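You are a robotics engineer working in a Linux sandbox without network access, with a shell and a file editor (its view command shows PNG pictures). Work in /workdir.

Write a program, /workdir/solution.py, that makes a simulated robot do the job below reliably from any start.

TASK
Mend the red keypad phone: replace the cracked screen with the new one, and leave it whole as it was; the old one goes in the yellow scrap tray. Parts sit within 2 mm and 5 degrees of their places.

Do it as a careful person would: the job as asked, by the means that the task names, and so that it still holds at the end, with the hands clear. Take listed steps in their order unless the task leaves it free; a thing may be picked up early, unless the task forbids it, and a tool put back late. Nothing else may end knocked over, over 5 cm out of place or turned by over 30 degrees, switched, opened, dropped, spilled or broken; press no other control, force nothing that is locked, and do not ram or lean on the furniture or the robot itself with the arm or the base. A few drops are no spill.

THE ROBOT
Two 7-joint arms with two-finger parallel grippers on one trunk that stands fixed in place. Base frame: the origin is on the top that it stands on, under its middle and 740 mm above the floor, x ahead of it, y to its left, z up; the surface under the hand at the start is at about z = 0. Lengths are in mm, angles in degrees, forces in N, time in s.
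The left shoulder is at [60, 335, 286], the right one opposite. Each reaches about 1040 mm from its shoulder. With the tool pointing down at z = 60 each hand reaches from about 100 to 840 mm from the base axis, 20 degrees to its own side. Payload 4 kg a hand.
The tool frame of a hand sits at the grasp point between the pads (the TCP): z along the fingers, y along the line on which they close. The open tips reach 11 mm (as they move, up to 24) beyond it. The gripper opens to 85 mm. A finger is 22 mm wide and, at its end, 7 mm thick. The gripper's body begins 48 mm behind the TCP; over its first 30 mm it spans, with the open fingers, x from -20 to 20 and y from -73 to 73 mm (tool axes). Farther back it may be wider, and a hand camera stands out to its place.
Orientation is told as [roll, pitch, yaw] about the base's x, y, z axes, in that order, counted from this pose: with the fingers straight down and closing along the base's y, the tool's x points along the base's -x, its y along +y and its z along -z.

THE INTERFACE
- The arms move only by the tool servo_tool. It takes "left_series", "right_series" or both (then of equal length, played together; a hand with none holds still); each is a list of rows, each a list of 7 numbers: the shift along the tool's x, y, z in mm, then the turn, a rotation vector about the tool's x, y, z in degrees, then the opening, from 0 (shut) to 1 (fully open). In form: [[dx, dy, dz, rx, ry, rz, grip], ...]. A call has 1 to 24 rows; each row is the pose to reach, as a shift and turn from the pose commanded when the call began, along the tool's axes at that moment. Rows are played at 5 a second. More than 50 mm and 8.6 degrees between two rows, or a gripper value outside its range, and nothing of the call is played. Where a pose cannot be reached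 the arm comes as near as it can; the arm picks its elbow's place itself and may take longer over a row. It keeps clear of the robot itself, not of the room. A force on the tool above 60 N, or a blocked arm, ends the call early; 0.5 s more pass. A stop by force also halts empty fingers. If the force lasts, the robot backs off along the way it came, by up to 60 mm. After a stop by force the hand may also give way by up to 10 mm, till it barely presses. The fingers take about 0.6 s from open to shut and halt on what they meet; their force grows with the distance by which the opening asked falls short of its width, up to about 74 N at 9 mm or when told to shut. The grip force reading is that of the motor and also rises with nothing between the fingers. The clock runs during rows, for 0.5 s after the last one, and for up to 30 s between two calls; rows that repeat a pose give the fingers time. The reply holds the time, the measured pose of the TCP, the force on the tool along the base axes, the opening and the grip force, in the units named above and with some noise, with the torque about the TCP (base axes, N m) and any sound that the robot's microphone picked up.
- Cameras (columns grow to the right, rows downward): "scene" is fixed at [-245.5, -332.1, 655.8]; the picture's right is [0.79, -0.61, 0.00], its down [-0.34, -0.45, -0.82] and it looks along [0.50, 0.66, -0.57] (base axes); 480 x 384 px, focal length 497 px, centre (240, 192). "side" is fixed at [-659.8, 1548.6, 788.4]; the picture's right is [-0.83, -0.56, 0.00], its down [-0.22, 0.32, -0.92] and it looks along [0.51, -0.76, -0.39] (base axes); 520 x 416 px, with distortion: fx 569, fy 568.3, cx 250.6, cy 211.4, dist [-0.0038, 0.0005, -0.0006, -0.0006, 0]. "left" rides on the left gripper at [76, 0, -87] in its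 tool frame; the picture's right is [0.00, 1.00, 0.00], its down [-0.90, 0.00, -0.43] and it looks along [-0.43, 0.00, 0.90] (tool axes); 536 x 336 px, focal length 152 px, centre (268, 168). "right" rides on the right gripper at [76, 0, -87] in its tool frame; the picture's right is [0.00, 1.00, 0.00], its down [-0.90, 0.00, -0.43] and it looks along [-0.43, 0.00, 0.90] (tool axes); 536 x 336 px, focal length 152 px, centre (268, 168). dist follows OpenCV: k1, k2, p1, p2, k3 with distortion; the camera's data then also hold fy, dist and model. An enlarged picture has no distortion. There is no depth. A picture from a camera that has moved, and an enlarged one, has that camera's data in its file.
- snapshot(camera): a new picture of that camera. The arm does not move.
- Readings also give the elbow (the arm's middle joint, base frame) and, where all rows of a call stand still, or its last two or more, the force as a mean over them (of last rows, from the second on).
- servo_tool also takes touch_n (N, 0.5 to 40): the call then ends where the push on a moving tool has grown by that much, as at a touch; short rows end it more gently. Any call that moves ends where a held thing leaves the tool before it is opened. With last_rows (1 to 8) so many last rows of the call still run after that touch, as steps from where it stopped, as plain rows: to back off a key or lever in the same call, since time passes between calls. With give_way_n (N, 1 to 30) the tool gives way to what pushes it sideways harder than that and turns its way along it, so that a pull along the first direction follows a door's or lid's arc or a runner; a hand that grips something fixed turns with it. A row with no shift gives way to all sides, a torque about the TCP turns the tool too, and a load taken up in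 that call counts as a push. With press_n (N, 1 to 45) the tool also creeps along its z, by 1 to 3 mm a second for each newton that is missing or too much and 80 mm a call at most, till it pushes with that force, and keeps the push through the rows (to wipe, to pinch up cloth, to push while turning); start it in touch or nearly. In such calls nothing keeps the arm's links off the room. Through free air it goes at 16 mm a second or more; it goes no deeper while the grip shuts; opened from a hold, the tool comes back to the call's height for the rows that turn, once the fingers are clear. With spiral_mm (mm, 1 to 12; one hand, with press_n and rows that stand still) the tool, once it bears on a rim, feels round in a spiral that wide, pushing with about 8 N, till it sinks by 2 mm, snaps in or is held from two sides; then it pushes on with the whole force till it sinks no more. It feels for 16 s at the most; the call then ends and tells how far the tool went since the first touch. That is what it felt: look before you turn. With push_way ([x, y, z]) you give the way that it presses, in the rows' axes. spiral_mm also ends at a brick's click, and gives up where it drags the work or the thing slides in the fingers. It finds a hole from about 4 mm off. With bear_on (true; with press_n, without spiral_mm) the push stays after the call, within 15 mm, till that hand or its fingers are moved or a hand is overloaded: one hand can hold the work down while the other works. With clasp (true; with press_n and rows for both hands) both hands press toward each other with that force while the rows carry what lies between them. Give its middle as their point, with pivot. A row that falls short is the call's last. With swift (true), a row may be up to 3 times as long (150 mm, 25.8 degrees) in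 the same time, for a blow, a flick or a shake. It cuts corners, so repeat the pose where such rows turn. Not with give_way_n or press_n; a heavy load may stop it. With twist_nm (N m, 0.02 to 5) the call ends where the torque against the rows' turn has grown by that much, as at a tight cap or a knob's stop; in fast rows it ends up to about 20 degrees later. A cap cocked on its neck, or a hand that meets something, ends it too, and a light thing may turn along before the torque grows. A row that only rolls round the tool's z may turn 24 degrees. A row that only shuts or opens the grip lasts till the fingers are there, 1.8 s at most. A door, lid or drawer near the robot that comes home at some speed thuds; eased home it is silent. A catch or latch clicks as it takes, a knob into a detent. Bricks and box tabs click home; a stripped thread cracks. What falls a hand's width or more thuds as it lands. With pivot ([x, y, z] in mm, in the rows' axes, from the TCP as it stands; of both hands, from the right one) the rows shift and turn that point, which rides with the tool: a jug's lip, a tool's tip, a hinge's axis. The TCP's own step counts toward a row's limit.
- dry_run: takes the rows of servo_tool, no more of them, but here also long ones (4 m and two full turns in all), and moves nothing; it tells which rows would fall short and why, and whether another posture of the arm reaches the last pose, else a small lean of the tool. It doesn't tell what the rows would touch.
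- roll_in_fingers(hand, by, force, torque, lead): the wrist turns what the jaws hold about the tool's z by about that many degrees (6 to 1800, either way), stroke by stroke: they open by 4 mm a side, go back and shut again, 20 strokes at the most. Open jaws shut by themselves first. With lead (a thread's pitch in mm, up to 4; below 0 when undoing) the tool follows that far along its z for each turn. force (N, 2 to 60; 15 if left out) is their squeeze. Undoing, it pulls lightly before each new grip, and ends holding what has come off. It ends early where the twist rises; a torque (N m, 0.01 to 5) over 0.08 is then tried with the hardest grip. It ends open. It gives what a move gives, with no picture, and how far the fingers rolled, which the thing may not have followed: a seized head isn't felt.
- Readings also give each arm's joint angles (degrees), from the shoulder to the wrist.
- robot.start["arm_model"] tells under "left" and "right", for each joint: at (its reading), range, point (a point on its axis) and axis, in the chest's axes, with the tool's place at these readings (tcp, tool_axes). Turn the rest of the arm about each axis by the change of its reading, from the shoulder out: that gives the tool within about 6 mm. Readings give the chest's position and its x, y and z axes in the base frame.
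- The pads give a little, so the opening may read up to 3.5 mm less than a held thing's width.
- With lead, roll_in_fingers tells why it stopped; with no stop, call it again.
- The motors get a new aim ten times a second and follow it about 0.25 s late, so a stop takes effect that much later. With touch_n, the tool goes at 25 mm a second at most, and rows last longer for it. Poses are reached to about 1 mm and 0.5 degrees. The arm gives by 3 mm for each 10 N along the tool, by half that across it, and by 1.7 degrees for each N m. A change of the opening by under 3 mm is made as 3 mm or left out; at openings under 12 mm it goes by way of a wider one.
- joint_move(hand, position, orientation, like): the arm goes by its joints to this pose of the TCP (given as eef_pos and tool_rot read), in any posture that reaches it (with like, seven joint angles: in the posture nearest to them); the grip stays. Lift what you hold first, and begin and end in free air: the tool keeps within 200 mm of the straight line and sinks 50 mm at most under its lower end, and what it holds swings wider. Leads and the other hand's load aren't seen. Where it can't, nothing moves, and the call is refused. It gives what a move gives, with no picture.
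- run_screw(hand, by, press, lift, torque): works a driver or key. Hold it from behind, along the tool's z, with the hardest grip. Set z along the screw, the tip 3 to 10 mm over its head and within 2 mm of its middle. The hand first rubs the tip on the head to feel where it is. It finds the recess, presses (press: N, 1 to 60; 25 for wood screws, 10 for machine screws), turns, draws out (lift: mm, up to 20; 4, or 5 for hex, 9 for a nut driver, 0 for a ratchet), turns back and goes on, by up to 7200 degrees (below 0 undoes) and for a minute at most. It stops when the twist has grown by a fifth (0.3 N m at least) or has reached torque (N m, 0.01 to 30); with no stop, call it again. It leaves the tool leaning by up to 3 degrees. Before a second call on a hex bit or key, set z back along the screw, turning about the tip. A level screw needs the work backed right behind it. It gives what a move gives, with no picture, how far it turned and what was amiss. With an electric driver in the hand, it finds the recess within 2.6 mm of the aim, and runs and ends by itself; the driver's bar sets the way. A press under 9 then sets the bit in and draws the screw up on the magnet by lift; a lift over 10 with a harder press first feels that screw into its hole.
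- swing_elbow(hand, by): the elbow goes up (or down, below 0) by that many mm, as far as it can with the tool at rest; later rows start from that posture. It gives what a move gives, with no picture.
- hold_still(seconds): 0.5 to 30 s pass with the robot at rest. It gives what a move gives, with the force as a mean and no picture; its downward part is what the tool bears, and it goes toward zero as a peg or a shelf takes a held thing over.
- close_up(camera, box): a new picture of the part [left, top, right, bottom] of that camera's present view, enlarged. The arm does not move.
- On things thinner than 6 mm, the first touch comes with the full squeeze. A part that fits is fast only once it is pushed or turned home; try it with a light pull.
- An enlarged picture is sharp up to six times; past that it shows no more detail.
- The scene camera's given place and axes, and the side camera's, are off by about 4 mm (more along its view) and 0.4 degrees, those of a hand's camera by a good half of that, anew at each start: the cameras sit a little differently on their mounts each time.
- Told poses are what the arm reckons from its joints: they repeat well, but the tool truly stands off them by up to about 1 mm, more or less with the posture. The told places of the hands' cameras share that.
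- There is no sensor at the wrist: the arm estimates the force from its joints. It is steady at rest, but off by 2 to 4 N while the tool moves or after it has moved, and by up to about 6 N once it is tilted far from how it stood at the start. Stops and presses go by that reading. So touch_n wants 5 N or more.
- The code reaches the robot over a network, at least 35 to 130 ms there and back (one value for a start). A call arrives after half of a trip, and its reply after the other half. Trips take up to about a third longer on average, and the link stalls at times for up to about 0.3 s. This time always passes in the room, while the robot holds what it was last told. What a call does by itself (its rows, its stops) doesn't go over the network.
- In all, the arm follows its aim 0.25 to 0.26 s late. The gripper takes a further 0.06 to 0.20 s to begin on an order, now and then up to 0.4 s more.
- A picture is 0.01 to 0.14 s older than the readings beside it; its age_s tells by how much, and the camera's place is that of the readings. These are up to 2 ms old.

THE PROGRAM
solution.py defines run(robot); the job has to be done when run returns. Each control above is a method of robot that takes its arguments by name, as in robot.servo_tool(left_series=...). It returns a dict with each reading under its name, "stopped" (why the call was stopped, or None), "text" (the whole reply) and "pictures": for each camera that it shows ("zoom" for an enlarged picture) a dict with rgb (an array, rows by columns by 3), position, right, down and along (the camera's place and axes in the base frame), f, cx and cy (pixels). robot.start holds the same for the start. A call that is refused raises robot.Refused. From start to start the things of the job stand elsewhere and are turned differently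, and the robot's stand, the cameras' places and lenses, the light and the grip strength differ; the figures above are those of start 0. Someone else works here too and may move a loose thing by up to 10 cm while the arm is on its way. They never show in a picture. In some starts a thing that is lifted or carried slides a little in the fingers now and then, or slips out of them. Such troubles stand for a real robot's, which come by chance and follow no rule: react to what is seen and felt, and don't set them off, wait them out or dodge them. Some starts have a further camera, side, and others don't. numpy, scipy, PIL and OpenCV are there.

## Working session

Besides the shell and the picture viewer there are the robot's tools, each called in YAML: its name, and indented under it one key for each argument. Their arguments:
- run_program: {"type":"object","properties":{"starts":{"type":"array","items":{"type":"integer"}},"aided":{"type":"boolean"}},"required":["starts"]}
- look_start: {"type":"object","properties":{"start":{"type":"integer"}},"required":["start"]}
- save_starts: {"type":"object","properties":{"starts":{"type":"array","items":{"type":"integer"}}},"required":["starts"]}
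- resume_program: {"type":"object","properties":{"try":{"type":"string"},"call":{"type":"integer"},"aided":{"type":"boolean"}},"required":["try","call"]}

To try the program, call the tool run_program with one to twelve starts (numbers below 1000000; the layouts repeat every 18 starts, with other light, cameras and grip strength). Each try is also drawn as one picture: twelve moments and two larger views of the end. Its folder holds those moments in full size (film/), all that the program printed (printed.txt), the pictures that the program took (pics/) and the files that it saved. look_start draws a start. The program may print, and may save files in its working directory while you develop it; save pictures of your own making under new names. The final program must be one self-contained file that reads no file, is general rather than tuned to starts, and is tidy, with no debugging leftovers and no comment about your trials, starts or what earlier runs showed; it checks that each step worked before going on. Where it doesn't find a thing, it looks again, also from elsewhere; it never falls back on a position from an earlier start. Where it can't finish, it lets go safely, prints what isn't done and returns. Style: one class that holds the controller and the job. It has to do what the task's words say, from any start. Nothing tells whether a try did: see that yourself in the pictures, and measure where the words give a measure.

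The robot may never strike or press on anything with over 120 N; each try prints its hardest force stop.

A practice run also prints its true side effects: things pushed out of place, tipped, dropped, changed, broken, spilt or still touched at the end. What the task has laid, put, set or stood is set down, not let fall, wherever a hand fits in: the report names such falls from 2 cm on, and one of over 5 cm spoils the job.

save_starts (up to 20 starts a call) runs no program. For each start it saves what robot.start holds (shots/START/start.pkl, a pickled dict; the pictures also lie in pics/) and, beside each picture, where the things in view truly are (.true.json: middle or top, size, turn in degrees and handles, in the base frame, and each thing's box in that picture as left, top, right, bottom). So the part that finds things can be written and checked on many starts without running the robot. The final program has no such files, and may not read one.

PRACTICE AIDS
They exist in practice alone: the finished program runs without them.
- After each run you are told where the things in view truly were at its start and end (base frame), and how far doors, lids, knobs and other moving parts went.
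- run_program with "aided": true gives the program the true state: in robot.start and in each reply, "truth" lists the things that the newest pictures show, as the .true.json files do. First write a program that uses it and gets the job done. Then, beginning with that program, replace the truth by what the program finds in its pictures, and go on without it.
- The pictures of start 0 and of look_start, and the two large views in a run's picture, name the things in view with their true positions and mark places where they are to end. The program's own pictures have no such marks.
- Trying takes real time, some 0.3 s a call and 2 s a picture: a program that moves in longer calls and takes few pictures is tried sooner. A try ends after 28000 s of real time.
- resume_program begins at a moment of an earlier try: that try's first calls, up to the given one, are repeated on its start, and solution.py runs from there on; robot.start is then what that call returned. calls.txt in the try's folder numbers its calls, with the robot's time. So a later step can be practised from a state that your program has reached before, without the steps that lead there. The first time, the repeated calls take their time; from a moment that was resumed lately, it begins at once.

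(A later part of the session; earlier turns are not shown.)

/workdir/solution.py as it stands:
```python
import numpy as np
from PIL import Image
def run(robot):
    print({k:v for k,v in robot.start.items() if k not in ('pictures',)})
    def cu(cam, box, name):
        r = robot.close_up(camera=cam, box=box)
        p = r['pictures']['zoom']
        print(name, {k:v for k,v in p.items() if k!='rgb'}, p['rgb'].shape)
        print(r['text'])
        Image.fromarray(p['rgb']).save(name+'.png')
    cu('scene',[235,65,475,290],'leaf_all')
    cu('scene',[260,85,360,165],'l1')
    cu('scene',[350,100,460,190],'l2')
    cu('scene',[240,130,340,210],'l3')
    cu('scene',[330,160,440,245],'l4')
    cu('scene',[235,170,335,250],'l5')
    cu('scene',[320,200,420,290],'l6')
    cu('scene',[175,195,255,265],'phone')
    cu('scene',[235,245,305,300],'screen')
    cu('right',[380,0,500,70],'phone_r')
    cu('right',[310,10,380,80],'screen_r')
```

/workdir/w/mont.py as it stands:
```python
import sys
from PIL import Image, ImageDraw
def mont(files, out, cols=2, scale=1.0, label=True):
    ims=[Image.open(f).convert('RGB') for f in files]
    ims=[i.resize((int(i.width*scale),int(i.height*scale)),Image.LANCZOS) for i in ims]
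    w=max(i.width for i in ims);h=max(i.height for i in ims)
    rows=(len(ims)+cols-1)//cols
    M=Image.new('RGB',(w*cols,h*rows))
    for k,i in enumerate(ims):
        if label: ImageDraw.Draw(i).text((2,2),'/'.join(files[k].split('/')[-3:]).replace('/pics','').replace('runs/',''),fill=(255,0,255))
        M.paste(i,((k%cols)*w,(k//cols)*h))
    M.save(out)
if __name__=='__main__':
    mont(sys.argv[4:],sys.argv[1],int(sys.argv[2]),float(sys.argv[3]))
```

View /workdir/w/a.png

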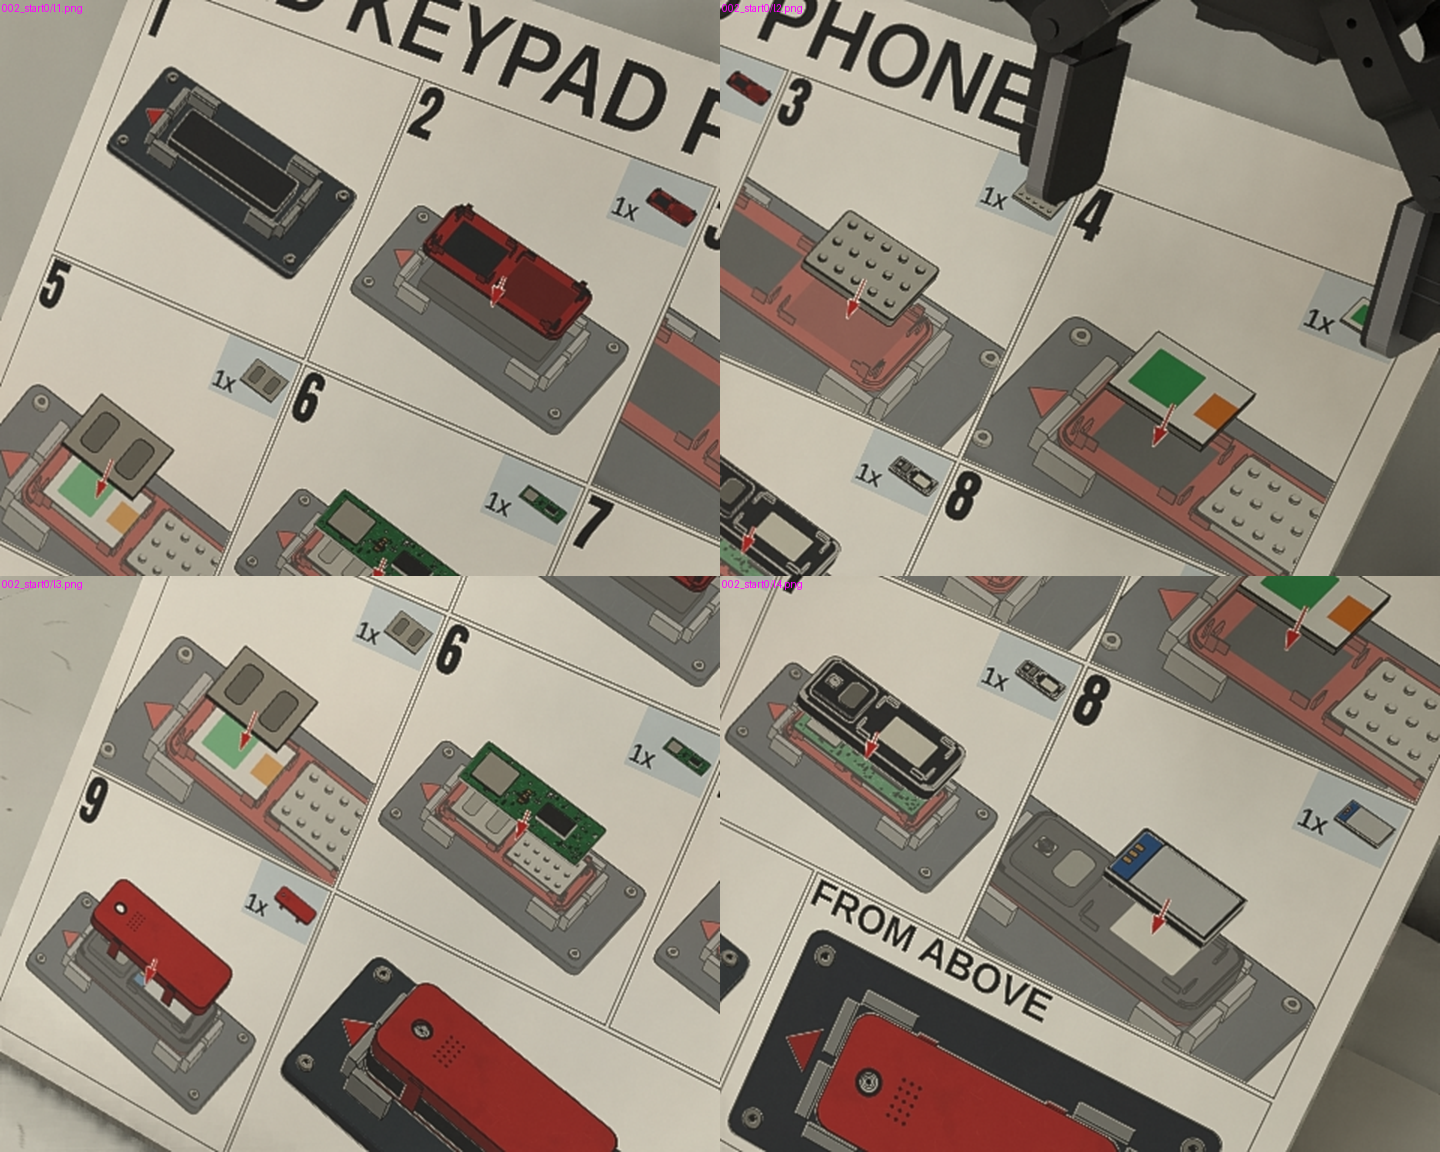

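View /workdir/w/b.png

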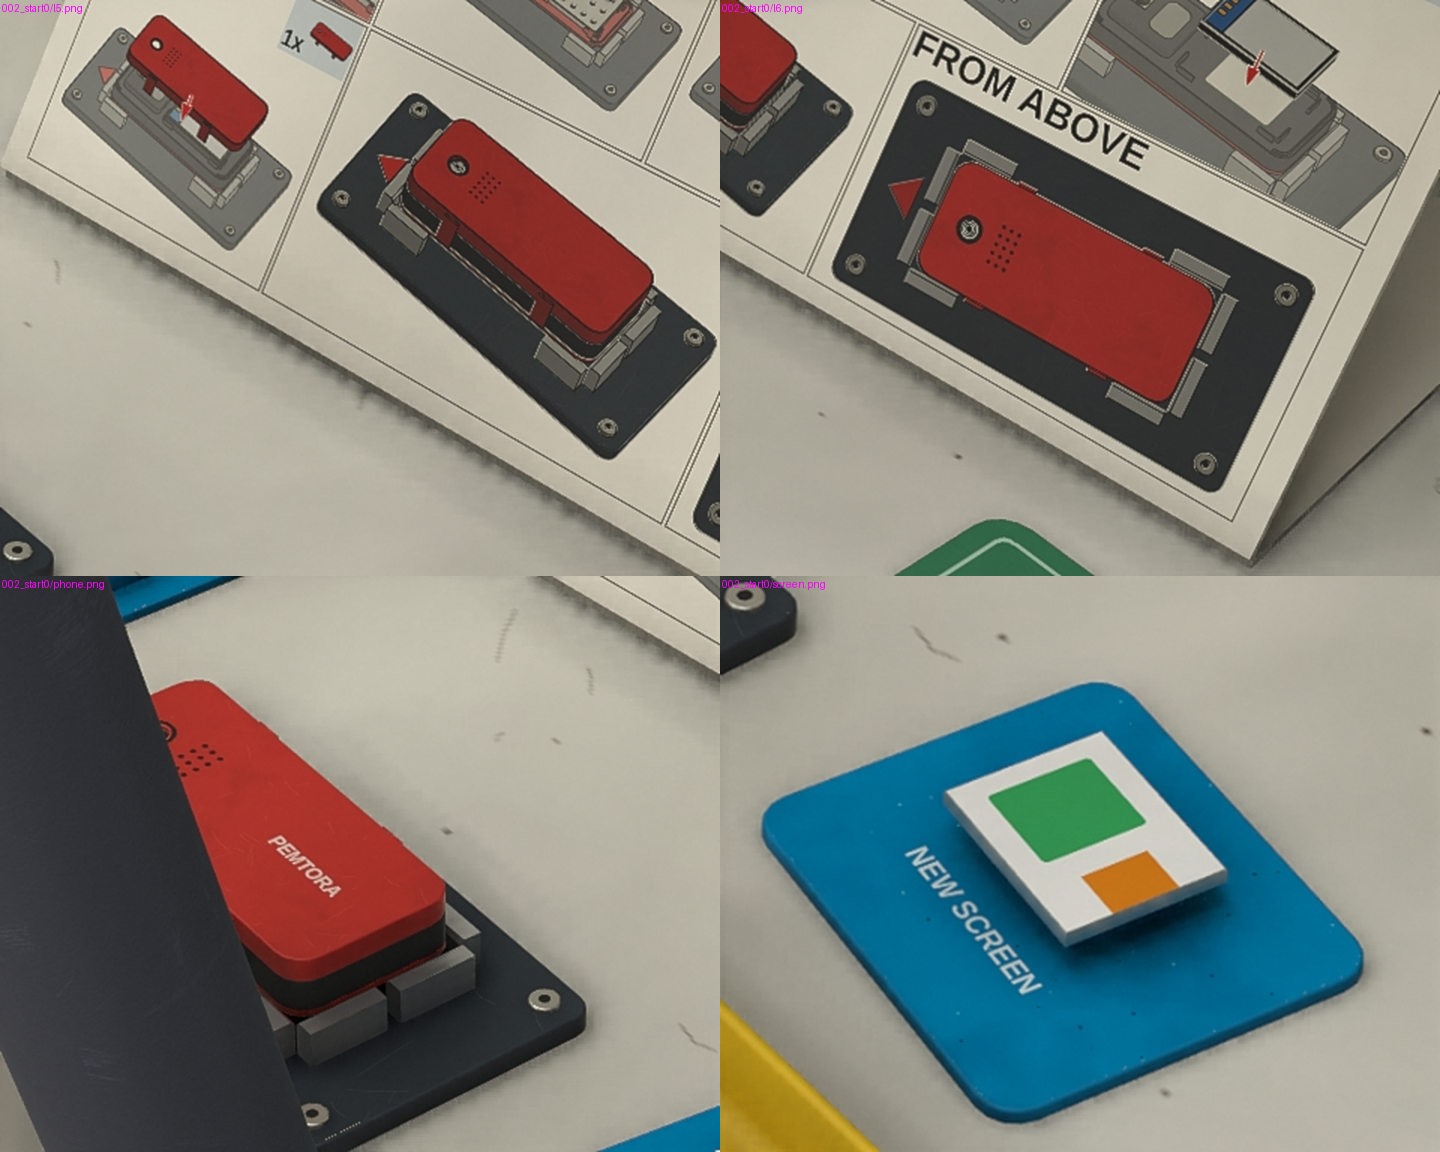

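View /workdir/w/c.png

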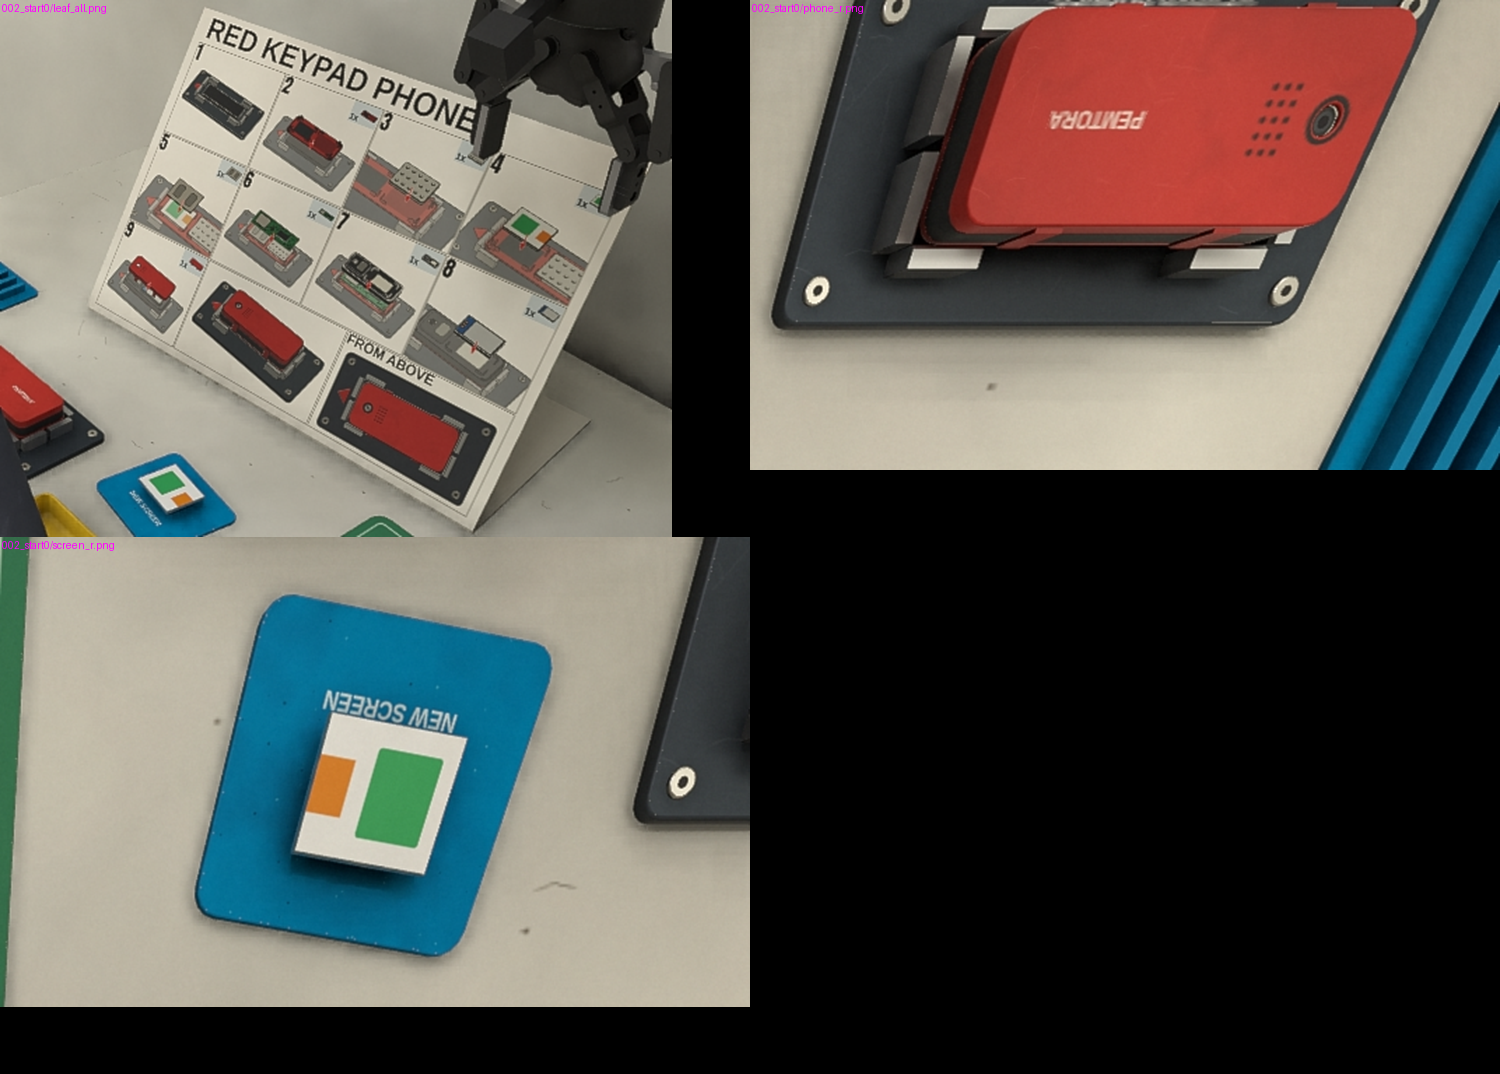

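```bash
cd /workdir; python3 w/mont.py w/a.png 3 1.0 $(for i in 0 1 2 3 4 5 6 7 8; do echo shots/$i/pics/000_scene.png; done); python3 w/mont.py w/b.png 3 1.0 $(for i in 9 10 11 12 13 14 15 16 17; do echo shots/$i/pics/000_scene.png; done)
python3 - <<'EOF'
import pickle, json, glob
for i in range(18):
    s=pickle.load(open(f'shots/{i}/start.pkl','rb'))
    T={}
    for f in glob.glob(f'shots/{i}/pics/*.true.json'):
        for t in json.load(open(f))['things']:
            if 'centre' in t: T[t['name']]=t
    print(i, list(s['pictures']), s['left_eef_pos'], s['right_eef_pos'], s['chest position'], s['left_tool_rot'], s['right_tool_rot'], s['arm_model']['left']['point'][0], s['arm_model']['right']['point'][0])
    print('    ', '; '.join(f"{k}: {[int(x) for x in v['centre']]} {v['yaw']:.0f}" for k,v in sorted(T.items())))
    print('    ', {k:(p['f'],p['rgb'].shape[:2]) for k,p in s['pictures'].items()}, s['pictures']['scene']['position'])
EOF
```

```text
0 ['scene', 'right', 'left', 'side'] [485.2, 547.3, 267.7] [376.2, 13.8, 308.9] [0.1, 0.0, 285.8] [0.0, 0.0, 0.0] [0.1, -0.1, -0.1] [60.0, 330.0, -128.3] [60.0, -330.0, -128.3]
     inner frame: [175, 340, 24] -90; keypad phone leaflet: [441, 221, 133] -83; new screen: [214, 168, 13] -98; red battery cover: [175, 340, 24] -90; ribbed rest: [155, 540, 6] -90; screen rest: [209, 169, 6] -98; yellow scrap tray: [80, 155, 13] -90
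     {'scene': (496.9, (384, 480)), 'right': (152.4, (336, 536)), 'left': (152.4, (336, 536)), 'side': (569.0, (416, 520))} [-245.5 -332.1  655.8]
1 ['scene', 'right', 'left', 'side'] [464.8, 591.7, 260.6] [375.1, 29.7, 300.4] [-0.1, -0.1, 285.8] [0.0, 0.0, 0.0] [0.0, 0.0, 0.0] [60.0, 330.0, -128.3] [60.0, -330.0, -128.3]
     inner frame: [175, 340, 24] -90; keypad phone leaflet: [486, 246, 133] -83; new screen: [310, 284, 13] -96; red battery cover: [175, 340, 24] -90; red faceplate: [175, 340, 19] -90; ribbed rest: [155, 540, 6] -90; screen rest: [305, 284, 6] -96; yellow scrap tray: [80, 155, 13] -90
     {'scene': (484.6, (384, 480)), 'right': (152.4, (336, 536)), 'left': (152.4, (336, 536)), 'side': (432.5, (416, 520))} [ -10.8 -232.5  842.7]
2 ['scene', 'right', 'left', 'side'] [451.2, 480.9, 254.9] [372.8, 52.9, 330.7] [0.1, -0.1, 285.7] [0.0, -0.1, 0.0] [0.0, 0.0, -0.1] [60.0, 330.0, -128.3] [60.0, -330.0, -128.3]
     inner frame: [175, 340, 24] -90; keypad phone leaflet: [472, 265, 133] -95; new screen: [213, 168, 13] -90; red battery cover: [175, 340, 24] -90; ribbed rest: [155, 540, 6] -90; screen rest: [208, 168, 6] -90; yellow scrap tray: [80, 155, 13] -90
     {'scene': (457.7, (384, 480)), 'right': (152.4, (336, 536)), 'left': (152.4, (336, 536)), 'side': (569.0, (416, 520))} [-132.8 -267.9  747.5]
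3 ['scene', 'right', 'left', 'side'] [409.5, 473.9, 285.4] [371.1, 64.6, 323.8] [-0.1, 0.1, 285.9] [-0.1, -0.1, -0.2] [0.2, 0.0, 0.0] [60.0, 330.0, -128.3] [60.0, -330.0, -128.3]
     inner frame: [175, 340, 24] -90; keypad phone leaflet: [479, 214, 133] -93; new screen: [268, 199, 13] -69; red battery cover: [175, 340, 24] -90; red faceplate: [175, 340, 19] -90; ribbed rest: [155, 540, 6] -90; screen rest: [263, 197, 6] -69; yellow scrap tray: [80, 155, 13] -90
     {'scene': (444.4, (384, 480)), 'right': (152.4, (336, 536)), 'left': (152.4, (336, 536)), 'side': (476.2, (416, 520))} [ -81.3 -307.7  717.3]
4 ['scene', 'right', 'left', 'side'] [480.8, 518.6, 252.2] [375.4, 35.0, 287.1] [0.2, -0.0, 285.8] [0.0, 0.0, -0.1] [0.1, 0.0, -0.2] [60.0, 330.0, -128.3] [60.0, -330.0, -128.3]
     inner frame: [175, 340, 24] -90; keypad phone leaflet: [453, 222, 133] -90; new screen: [213, 136, 13] -84; red battery cover: [175, 340, 24] -90; red faceplate: [175, 340, 19] -90; ribbed rest: [155, 540, 6] -90; screen rest: [208, 135, 6] -84; yellow scrap tray: [80, 155, 13] -90
     {'scene': (523.5, (384, 480)), 'right': (152.4, (336, 536)), 'left': (152.4, (336, 536)), 'side': (569.0, (416, 520))} [ -52.2 -449.1  583.7]
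5 ['scene', 'right', 'left', 'side'] [431.2, 616.7, 273.6] [371.1, 62.8, 290.8] [-0.1, -0.1, 285.6] [0.0, 0.0, 0.0] [0.0, 0.0, -0.1] [60.0, 330.0, -128.3] [60.0, -330.0, -128.3]
     inner frame: [175, 340, 24] -90; keypad phone leaflet: [461, 362, 133] -100; new screen: [267, 202, 13] -111; red battery cover: [175, 340, 24] -90; ribbed rest: [155, 540, 6] -90; screen rest: [262, 204, 6] -111; yellow scrap tray: [80, 155, 13] -90
     {'scene': (403.7, (384, 480)), 'right': (152.4, (336, 536)), 'left': (152.4, (336, 536)), 'side': (569.0, (416, 520))} [-284.9  919.7  662.3]
6 ['scene', 'right', 'left', 'side'] [441.6, 585.9, 282.1] [376.4, 5.6, 292.2] [-0.1, 0.1, 285.8] [0.0, -0.1, 0.0] [0.0, 0.0, 0.0] [60.0, 330.0, -128.3] [60.0, -330.0, -128.3]
     inner frame: [175, 340, 24] -90; keypad phone leaflet: [492, 263, 133] -90; new screen: [254, 165, 13] -61; red battery cover: [175, 340, 24] -90; red faceplate: [175, 340, 19] -90; ribbed rest: [155, 540, 6] -90; screen rest: [249, 163, 6] -61; yellow scrap tray: [80, 155, 13] -90
     {'scene': (448.2, (384, 480)), 'right': (152.4, (336, 536)), 'left': (152.4, (336, 536)), 'side': (442.2, (416, 520))} [-161.9 -409.3  611.7]
7 ['scene', 'right', 'left', 'side'] [455.5, 496.3, 303.1] [373.4, 44.6, 257.3] [-0.0, 0.2, 285.9] [0.1, 0.1, -0.1] [-0.1, 0.1, 0.0] [60.0, 330.0, -128.3] [60.0, -330.0, -128.3]
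     inner frame: [175, 340, 24] -90; keypad phone leaflet: [467, 283, 133] -86; new screen: [282, 146, 13] -70; red battery cover: [175, 340, 24] -90; red faceplate: [175, 340, 19] -90; ribbed rest: [155, 540, 6] -90; screen rest: [277, 144, 6] -70; yellow scrap tray: [80, 155, 13] -90
     {'scene': (477.3, (384, 480)), 'right': (152.4, (336, 536)), 'left': (152.4, (336, 536)), 'side': (569.0, (416, 520))} [-164.4 -379.1  634.4]
8 ['scene', 'right', 'left', 'side'] [387.5, 557.4, 318.7] [376.2, 3.1, 255.5] [0.1, 0.2, 285.6] [0.0, 0.0, 0.0] [0.0, 0.0, 0.0] [60.0, 330.0, -128.3] [60.0, -330.0, -128.3]
     inner frame: [175, 340, 24] -90; keypad phone leaflet: [471, 376, 133] -79; new screen: [224, 166, 13] -76; red battery cover: [175, 340, 24] -90; red faceplate: [175, 340, 19] -90; ribbed rest: [155, 540, 6] -90; screen rest: [219, 165, 6] -76; yellow scrap tray: [80, 155, 13] -90
     {'scene': (527.5, (384, 480)), 'right': (152.4, (336, 536)), 'left': (152.4, (336, 536)), 'side': (569.0, (416, 520))} [-272.5 -469.  1038.1]
9 ['scene', 'right', 'left', 'side'] [470.7, 612.8, 251.8] [374.9, 33.9, 254.6] [0.1, 0.1, 285.7] [0.0, 0.0, 0.0] [0.0, 0.0, 0.0] [60.0, 330.0, -128.3] [60.0, -330.0, -128.3]
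     inner frame: [175, 340, 24] -90; keypad phone leaflet: [488, 276, 133] -98; new screen: [238, 177, 13] -84; red battery cover: [175, 340, 24] -90; ribbed rest: [155, 540, 6] -90; screen rest: [233, 176, 6] -84; yellow scrap tray: [80, 155, 13] -90
     {'scene': (391.7, (384, 480)), 'right': (152.4, (336, 536)), 'left': (152.4, (336, 536)), 'side': (569.0, (416, 520))} [-236.1  867.4  751. ]
10 ['scene', 'right', 'left', 'side'] [409.4, 462.2, 319.1] [374.9, 30.0, 294.3] [0.0, -0.0, 285.8] [0.0, 0.0, 0.0] [0.0, 0.0, 0.0] [60.0, 330.0, -128.3] [60.0, -330.0, -128.3]
     inner frame: [175, 340, 24] -90; keypad phone leaflet: [456, 223, 133] -85; new screen: [281, 300, 13] -78; red battery cover: [175, 340, 24] -90; red faceplate: [175, 340, 19] -90; ribbed rest: [155, 540, 6] -90; screen rest: [276, 299, 6] -78; yellow scrap tray: [80, 155, 13] -90
     {'scene': (527.5, (384, 480)), 'right': (152.4, (336, 536)), 'left': (152.4, (336, 536)), 'side': (569.0, (416, 520))} [-301.4 -695.3  761.3]
11 ['scene', 'right', 'left', 'side'] [415.5, 469.4, 348.0] [372.8, 50.2, 283.5] [-0.0, 0.2, 285.8] [-0.1, 0.0, 0.0] [0.0, 0.0, 0.0] [60.0, 330.0, -128.3] [60.0, -330.0, -128.3]
     inner frame: [175, 340, 24] -90; keypad phone leaflet: [429, 310, 133] -92; new screen: [208, 155, 13] -71; red battery cover: [175, 340, 24] -90; red faceplate: [175, 340, 19] -90; ribbed rest: [155, 540, 6] -90; screen rest: [204, 153, 6] -71; yellow scrap tray: [80, 155, 13] -90
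     {'scene': (497.9, (384, 480)), 'right': (152.4, (336, 536)), 'left': (152.4, (336, 536)), 'side': (485.9, (416, 520))} [-184.6 -296.4  736.9]
12 ['scene', 'right', 'left', 'side'] [438.1, 612.3, 281.7] [452.0, 83.5, 283.1] [0.0, 0.2, 285.7] [0.1, -0.1, -0.1] [0.1, 0.0, 0.0] [60.0, 330.0, -128.3] [60.0, -330.0, -128.3]
     inner frame: [175, 340, 24] -90; keypad phone leaflet: [434, 350, 133] -84; new screen: [212, 149, 13] -101; red battery cover: [175, 340, 24] -90; red faceplate: [175, 340, 19] -90; ribbed rest: [155, 540, 6] -90; screen rest: [207, 150, 6] -101
     {'scene': (416.0, (384, 480)), 'right': (152.4, (336, 536)), 'left': (152.4, (336, 536)), 'side': (440.5, (416, 520))} [-118.2 -343.1  632. ]
13 ['scene', 'right', 'left', 'side'] [400.0, 609.7, 300.0] [371.3, 61.0, 327.0] [-0.2, -0.0, 285.7] [0.0, 0.0, 0.0] [0.1, 0.0, 0.0] [60.0, 330.0, -128.3] [60.0, -330.0, -128.3]
     inner frame: [175, 340, 24] -90; keypad phone leaflet: [495, 235, 133] -87; new screen: [298, 236, 13] -61; red battery cover: [175, 340, 24] -90; red faceplate: [175, 340, 19] -90; ribbed rest: [155, 540, 6] -90; screen rest: [293, 234, 6] -61; yellow scrap tray: [80, 155, 13] -90
     {'scene': (527.5, (384, 480)), 'right': (152.4, (336, 536)), 'left': (152.4, (336, 536)), 'side': (457.0, (416, 520))} [-509.6 1247.7 1340.5]
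14 ['scene', 'right', 'left', 'side'] [466.2, 567.1, 296.9] [376.6, 10.1, 335.3] [0.0, 0.0, 285.7] [-0.2, -0.2, 0.0] [0.0, 0.0, 0.0] [60.0, 330.0, -128.3] [60.0, -330.0, -128.3]
     inner frame: [175, 340, 24] -90; keypad phone leaflet: [448, 399, 133] -82; new screen: [256, 141, 13] -83; red battery cover: [175, 340, 24] -90; red faceplate: [175, 340, 19] -90; ribbed rest: [155, 540, 6] -90; screen rest: [251, 140, 6] -83
     {'scene': (450.5, (384, 480)), 'right': (152.4, (336, 536)), 'left': (152.4, (336, 536)), 'side': (435.6, (416, 520))} [ -79.6 -322.3  773.7]
15 ['scene', 'right', 'left', 'side'] [364.9, 565.3, 344.5] [452.1, 85.5, 299.0] [0.2, 0.1, 285.8] [-0.1, 0.0, 0.1] [0.1, 0.0, -0.1] [60.0, 330.0, -128.3] [60.0, -330.0, -128.3]
     inner frame: [175, 340, 24] -90; keypad phone leaflet: [463, 235, 133] -84; new screen: [215, 205, 13] -92; red battery cover: [175, 340, 24] -90; red faceplate: [175, 340, 19] -90; ribbed rest: [155, 540, 6] -90; screen rest: [210, 205, 6] -92
     {'scene': (429.2, (384, 480)), 'right': (152.4, (336, 536)), 'left': (152.4, (336, 536)), 'side': (495.3, (416, 520))} [ -69.6 -244.3  784. ]
16 ['scene', 'right', 'left', 'side'] [512.9, 554.2, 248.7] [376.0, 2.3, 262.1] [-0.1, -0.1, 285.9] [0.0, 0.0, 0.1] [-0.1, -0.1, 0.1] [60.0, 330.0, -128.3] [60.0, -330.0, -128.3]
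     inner frame: [175, 340, 24] -90; keypad phone leaflet: [469, 279, 133] -97; new screen: [232, 142, 13] -96; red battery cover: [175, 340, 24] -90; red faceplate: [175, 340, 19] -90; ribbed rest: [155, 540, 6] -90; screen rest: [227, 143, 6] -96; yellow scrap tray: [80, 155, 13] -90
     {'scene': (381.5, (384, 480)), 'right': (152.4, (336, 536)), 'left': (152.4, (336, 536)), 'side': (569.0, (416, 520))} [-97.1 916.1 732.4]
17 ['scene', 'right', 'left', 'side'] [476.9, 581.8, 274.6] [372.4, 55.7, 339.3] [-0.1, -0.0, 285.8] [0.0, 0.0, 0.0] [0.1, 0.1, -0.1] [60.0, 330.0, -128.3] [60.0, -330.0, -128.3]
     inner frame: [175, 340, 24] -90; keypad phone leaflet: [423, 312, 133] -92; new screen: [266, 262, 13] -91; red battery cover: [175, 340, 24] -90; red faceplate: [175, 340, 19] -90; ribbed rest: [155, 540, 6] -90; screen rest: [261, 262, 6] -91
     {'scene': (527.5, (384, 480)), 'right': (152.4, (336, 536)), 'left': (152.4, (336, 536)), 'side': (482.7, (416, 520))} [-359.7  970.4 1077.4]
```

View /workdir/w/a.png

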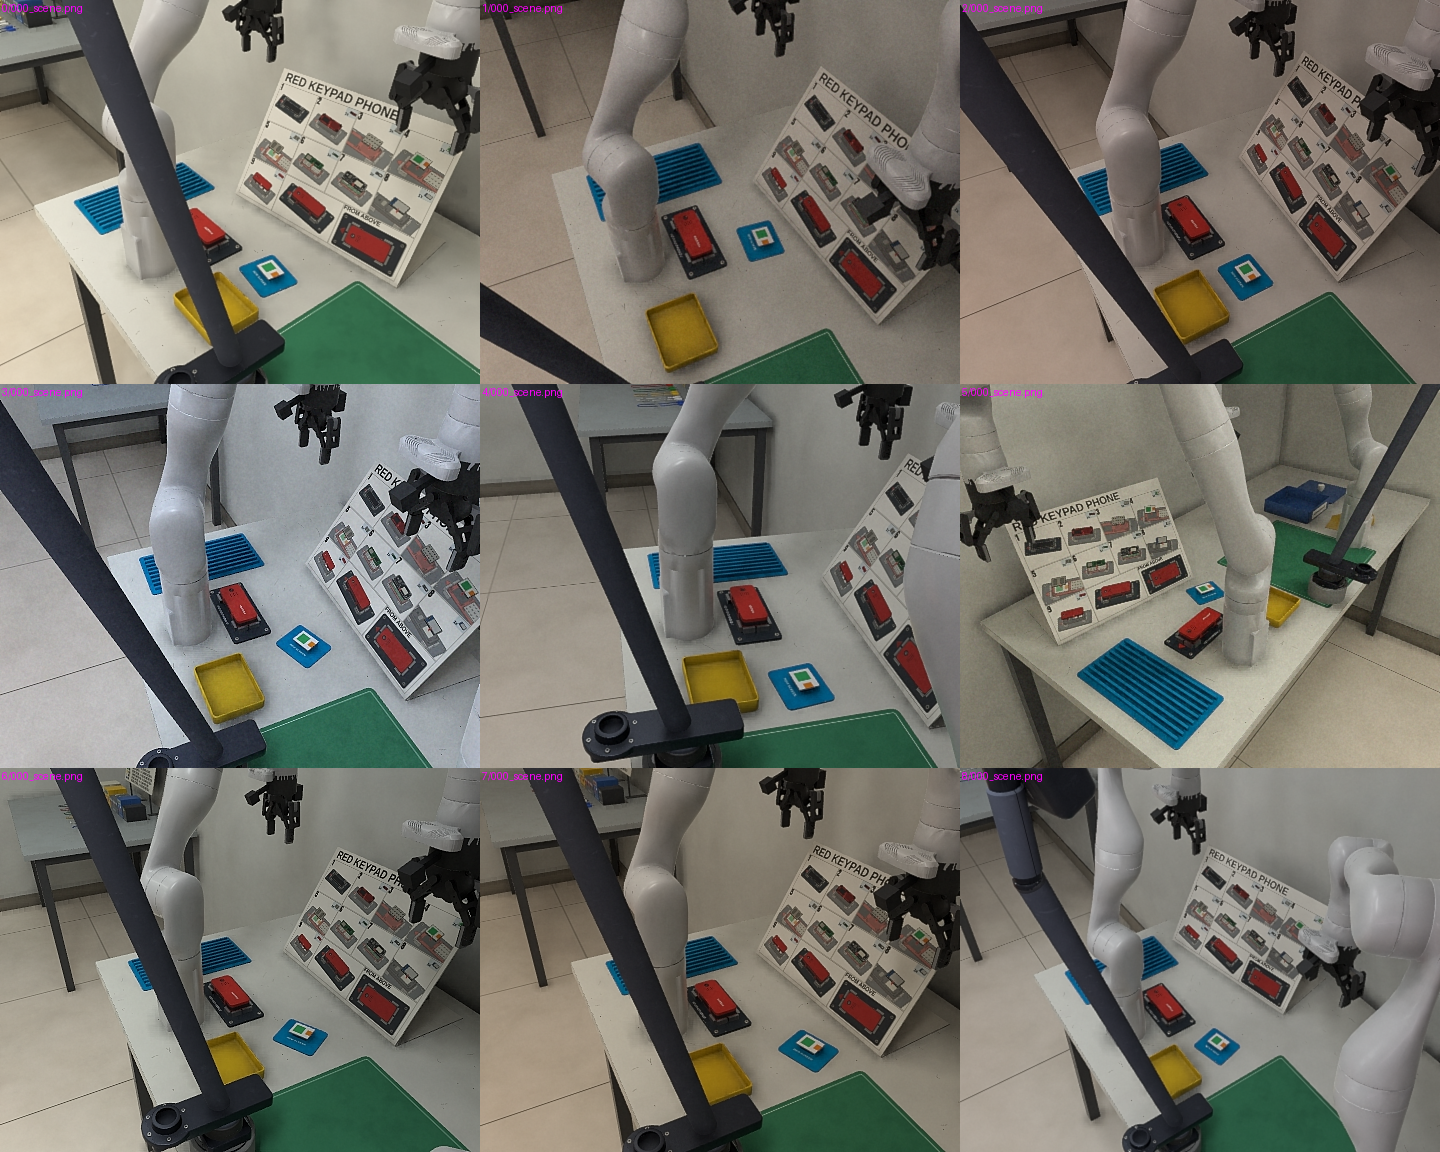

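View /workdir/w/b.png

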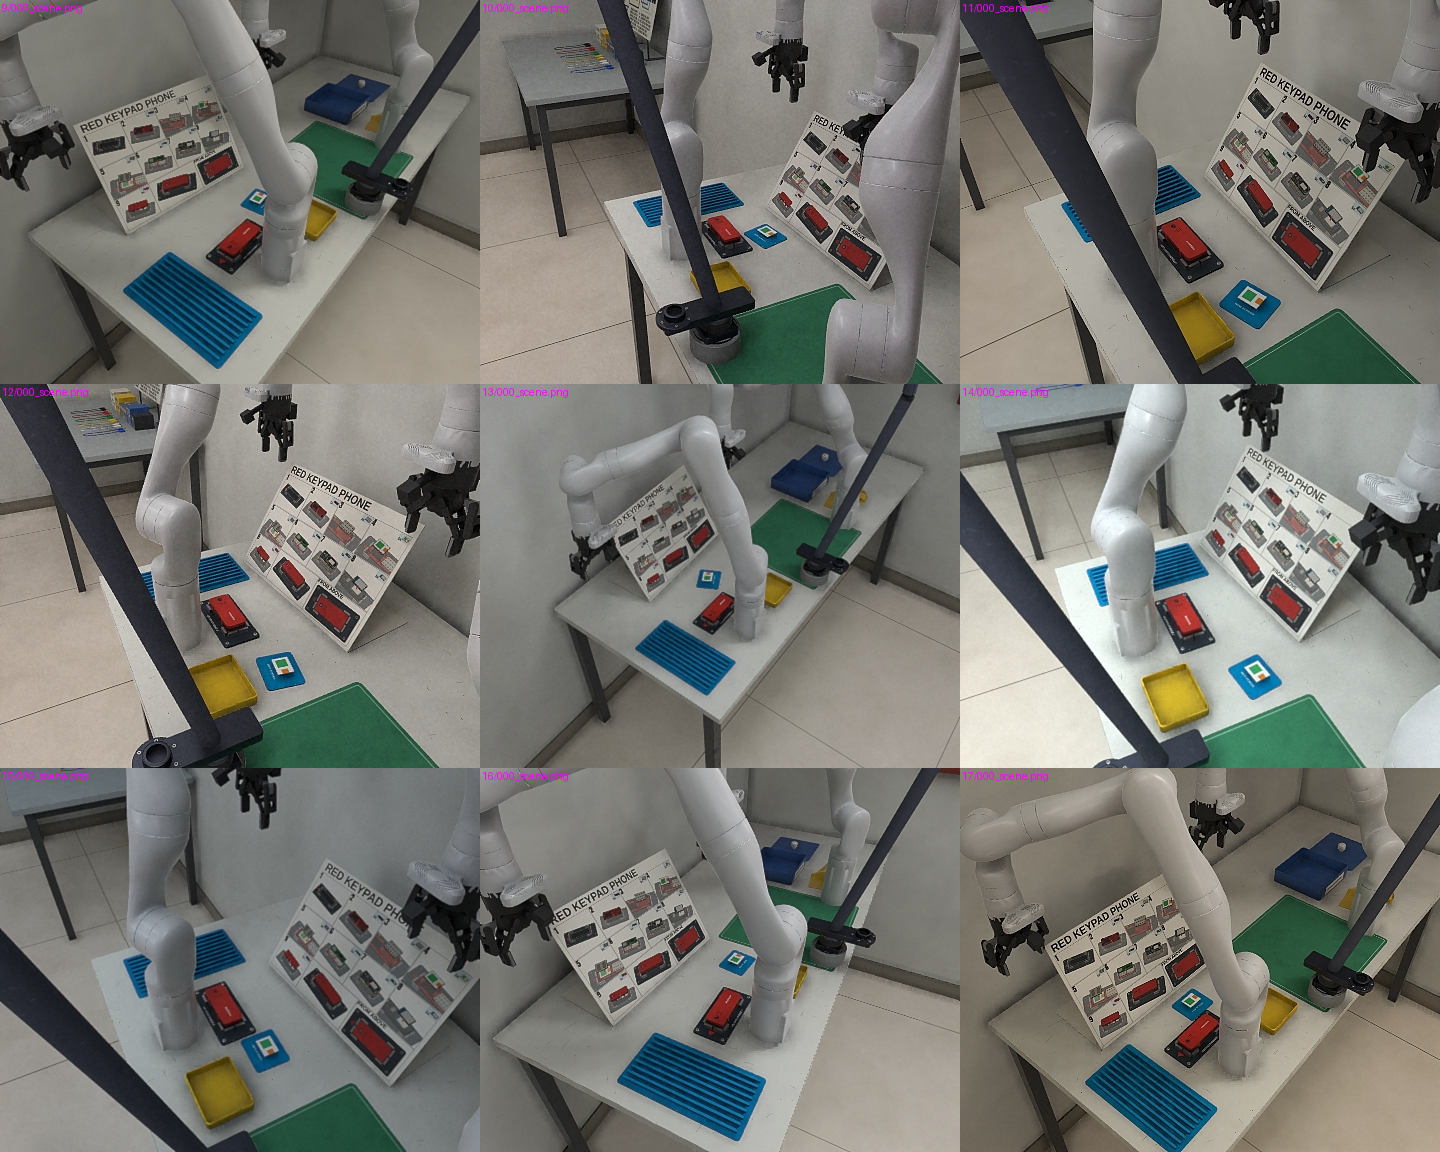

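```bash
cd /workdir; cat > w/lib.py <<'EOF'
import numpy as np, cv2, json
from PIL import Image
from scipy.spatial.transform import Rotation as Rot
R0=np.diag([-1.,1,-1])
def ori(yaw=0,roll=0,pitch=0):
    return Rot.from_euler('xyz',[roll,pitch,yaw],degrees=True).as_matrix()@R0
def rpy(R):
    return Rot.from_matrix(R@R0.T).as_euler('xyz',degrees=True)
class C:
    def __init__(s,robot):
        s.r=robot; s.last=robot.start; s.grip={h:min(1,robot.start[h+'_grip_width']/85) for h in ('left','right')}; s.n=0
    def pos(s,h='right'): return np.array(s.last[h+'_eef_pos'])
    def R(s,h='right'):
        r=s.last[h+'_tool_rot']; return ori(r[2],r[0],r[1])
    def say(s,tag,h='right'):
        L=s.last
        extra=[l for l in L['text'].split('\n') if not any(l.startswith(k) for k in ('left_','right_','chest','clock'))]
        print(tag,'t',L.get('clock'),'p',L[h+'_eef_pos'],'r',L[h+'_tool_rot'],'F',L[h+'_ft_force'],'T',L[h+'_wrist_torque'],'w',L[h+'_grip_width'],L[h+'_finger_force'],L['stopped'],extra)
    def row(s,h,p,R,g):
        R1=s.R(h)
        return list(R1.T@(np.array(p,float)-s.pos(h)))+list(Rot.from_matrix(R1.T@R).as_rotvec(degrees=True))+[g]
    def servo(s,h,rows,**k):
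        rows=[[float(x) for x in r] for r in rows]
        s.last=s.r.servo_tool(**{h+'_series':rows},**k); s.grip[h]=rows[-1][6]; return s.last
    def move(s,p=None,R=None,h='right',g=None,step=30,rstep=8,hold=0,**k):
        p=s.pos(h) if p is None else p
        R=s.R(h) if R is None else R
        g=s.grip[h] if g is None else g
        while True:
            d=np.array(s.row(h,p,R,g)[:6])
            n=max(1,int(np.ceil(max(np.linalg.norm(d[:3])/step,np.linalg.norm(d[3:])/rstep))))
            m=min(n,24-hold)
            rows=[list(d*(i+1)/n)+[g] for i in range(m)]
            if m==n: rows+= [rows[-1]]*hold
            s.servo(h,rows,**k)
            if m==n or s.last['stopped']: return s.last
            if np.linalg.norm(np.array(s.row(h,p,R,g)[:6])-d)<2: return s.last
    def rel(s,d,h='right',**k):
        return s.move(s.pos(h)+np.array(d),None,h,**k)
    def setgrip(s,w,h='right',n=3):
        return s.servo(h,[[0,0,0,0,0,0,max(0,min(1,w/85))]]*n)
    def dry(s,p,R,h='right',g=None):
        r=s.r.dry_run(**{h+'_series':[[float(x) for x in s.row(h,p,R,s.grip[h] if g is None else g)]]})
        return r['text']
    def jm(s,p,R,h='right',**k):
        s.last=s.r.joint_move(hand=h,position=[float(x) for x in p],orientation=[float(x) for x in rpy(R)],**k); return s.last
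    def snap(s,cam):
        r=s.r.snapshot(camera=cam); s.t=r.get('truth'); return r['pictures'][cam]
    def zoom(s,cam,box):
        r=s.r.close_up(camera=cam,box=[int(round(b)) for b in box]); s.t=r.get('truth'); return r['pictures']['zoom']
    def zoom_at(s,cam,P,half):
        if cam in('left','right'):
            R=s.R(cam); c=dict(position=s.pos(cam)+R@np.array([75.1,0,-87]),right=R@np.array([0,1,0]),down=R@np.array([-.9024,0,-.431]),along=R@np.array([-.431,0,.9024]),f=152.4,cx=268,cy=168); W,H=536,336
        else:
            c=s.cams[cam] if hasattr(s,'cams') else s.r.start['pictures'].get(cam) or s.snap(cam); H,W=c['rgb'].shape[:2]
        u=proj(c,P); z=(np.array(P)-c['position'])@c['along']; hw=min(half*c['f']/z,W/2-1); hh=hw*H/W
        u[0]=np.clip(u[0],hw,W-hw);u[1]=np.clip(u[1],hh,H-hh)
        return s.zoom(cam,[u[0]-hw,u[1]-hh,u[0]+hw,u[1]+hh])
    def truth(s):
        T=s.t if getattr(s,'t',None) else s.last.get('truth',[])
        for t in T:
            if t['name'] not in('keypad phone leaflet','ribbed rest','yellow scrap tray','screen rest'): print('    ',t)
def proj(c,P):
    d=np.array(P,float)-c['position']
    z=d@np.array(c['along'])
    return np.stack([c['cx']+c['f']*(d@np.array(c['right']))/z,c['cy']+c['f']*(d@np.array(c['down']))/z],-1)
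EOF
cat > w/mk.sh <<'EOF'
#!/bin/bash
cat /workdir/w/lib.py - > /workdir/solution.py
EOF
chmod +x w/mk.sh; w/mk.sh <<'EOF'
def run(robot):
    c=C(robot)
    for h,p,y in [('left',[175,340,25],90),('left',[175,340,25],-90),('left',[175,340,25],180),('left',[175,340,120],90),('left',[155,540,15],90),('left',[250,540,15],0),('left',[250,540,15],90),('left',[214,168,15],90),
                  ('right',[175,340,25],90),('right',[175,340,25],-90),('right',[175,340,25],180),('right',[155,480,25],90),('right',[80,155,25],90),('right',[80,155,25],0),('right',[214,168,15],90)]:
        print(h,p,y,c.dry(p,ori(y),h,0.7))
    c.move([400,650,330],ori(0),'left'); c.say('l','left')
    c.move([130,780,300],ori(60),'left'); c.say('l','left'); print(c.last['text'])
    for h,p,y in [('right',[175,340,25],90),('right',[175,340,25],-90),('right',[175,340,25],180),('right',[175,385,20],90),('right',[175,385,20],-90),('right',[175,370,100],90),('right',[155,480,25],90)]:
        print(h,p,y,c.dry(p,ori(y),h,0.7))
    c.move([230,100,200],ori(90),g=0.7); c.say('r'); c.snap('right')
    c.move([200,320,130],ori(90)); c.say('r'); c.snap('right'); c.snap('scene'); c.snap('side')
    c.move([175,340,80],ori(90)); c.say('r'); print(c.last['text']); c.snap('right'); c.snap('scene'); c.snap('side')
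    c.zoom_at('right',[175,340,25],90)
EOF
```

```text
(no output)
```

run_program:
  starts: [1]
  aided: true

```text
start 1: the program ran to its end; ended at 13 s after 35 calls; force stops 0; side effects: none; picture: runs/003_start1/film.png
truly, at the start (base frame, mm): new screen middle [310.0, 284.0, 13.0], turned -96.0 degrees; red faceplate middle [175.0, 340.0, 19.0], turned -90.0 degrees; inner frame middle [175.0, 340.0, 24.0], turned -90.0 degrees; red battery cover middle [175.0, 340.0, 24.0], turned -90.0 degrees; yellow scrap tray top [80.0, 155.0, 4.0], turned -90.0 degrees; keypad phone leaflet middle [486.0, 246.0, 133.0], turned -83.0 degrees; screen rest middle [305.0, 284.0, 6.0], turned -96.0 degrees; ribbed rest middle [155.0, 540.0, 6.0], turned -90.0 degrees; yellow scrap tray middle [80.0, 155.0, 13.0], turned -90.0 degrees
truly, at the end (base frame, mm): new screen middle [310.0, 284.0, 13.0], turned -96.0 degrees; red faceplate middle [175.0, 340.0, 19.0], turned -90.0 degrees; inner frame middle [175.0, 340.0, 24.0], turned -90.0 degrees; red battery cover middle [175.0, 340.0, 24.0], turned -90.0 degrees; yellow scrap tray top [80.0, 155.0, 4.0], turned -90.0 degrees; screen rest middle [305.0, 284.0, 6.0], turned -96.0 degrees; yellow scrap tray middle [80.0, 155.0, 13.0], turned -90.0 degrees; ribbed rest middle [155.0, 540.0, 6.0], turned -90.0 degrees; keypad phone leaflet middle [486.0, 246.0, 133.0], turned -83.0 degrees
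 (row 1: the arm would meet the robot's body; short by 31.0 mm and 6.0 degrees; no clear posture reaches the last pose from here; it does with the tool turned by [11.0, 11.0, 0.0] degrees about the base axes)
right [175, 385, 20] -90 right hand would fall short: row 1 (row 1: the arm would meet the robot's body; short by 41.0 mm and 7.0 degrees; no clear posture reaches the last pose from here; it does with the tool turned by [11.0, 11.0, 0.0] degrees about the base axes)
right [175, 370, 100] 90 right hand would fall short: row 1 (row 1: the arm would meet the robot's body; short by 42.0 mm and 8.0 degrees; no clear posture reaches the last pose from here; it does with the tool turned by [21.0, 21.0, 0.0] degrees about the base axes)
right [155, 480, 25] 90 right hand would fall short: row 1 (row 1: joint 4 at its end (1 is at the shoulder); short by 120.0 mm and 19.0 degrees; no clear posture reaches the last pose from here)
r t 8.9 p [229.6, 99.9, 199.9] r [0.0, 0.1, 90.0] F [0.0, 1.6, 0.1] T [-0.21, -0.06, 0.05] w 60.0 0.1 None ["right joints allow a turn about the tool's z of: [360.0, -30.0]"]
r t 11.3 p [200.7, 319.9, 129.3] r [0.1, 0.2, 90.0] F [0.4, 0.7, 1.2] T [-0.14, -0.08, 0.07] w 60.0 0.0 None ["right joints allow a turn about the tool's z of: [40.0, 0.0]"]
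r t 12.5 p [187.3, 330.6, 104.1] r [0.1, 0.1, 90.0] F [0.6, 0.2, -0.2] T [0.05, -0.02, 0.12] w 60.0 0.0 None ["right hand out of reach, approached as far as the arm can: row 2 (row 2: the arm would meet the robot's body; short by 28.0 mm and 0.0 degrees)", "right joints allow a turn about the tool's z of: [0.0, 0.0]"]
clock: 12.5
left_eef_pos: [130.0, 780.3, 300.2]
left_tool_rot: [0.1, -0.2, 60.0]
left_ft_force: [0.4, -1.3, 0.4]
left_wrist_torque: [0.22, -0.07, -0.1]
left_grip_width: 85.2
left_finger_force: 0.1
left_joint angles: [-51.2, 24.2, 45.9, 83.5, -17.4, 79.5, -142.3]
left_elbow: [164.9, 472.0, 668.0]
right_eef_pos: [187.3, 330.6, 104.1]
right_tool_rot: [0.1, 0.1, 90.0]
right_ft_force: [0.6, 0.2, -0.2]
right_wrist_torque: [0.05, -0.02, 0.12]
right_grip_width: 60.0
right_finger_force: 0.0
right_joint angles: [66.1, 67.6, -47.2, 41.6, 43.0, 82.5, 174.4]
right_elbow: [223.0, 21.1, 451.0]
right hand out of reach, approached as far as the arm can: row 2 (row 2: the arm would meet the robot's body; short by 28.0 mm and 0.0 degrees)
right joints allow a turn about the tool's z of: [0.0, 0.0]
chest position: [-0.1, -0.1, 285.8]
chest axes: [[1.0, 0.0, 0.0], [0.0, 1.0, 0.0], [0.0, 0.0, 1.0]]
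```

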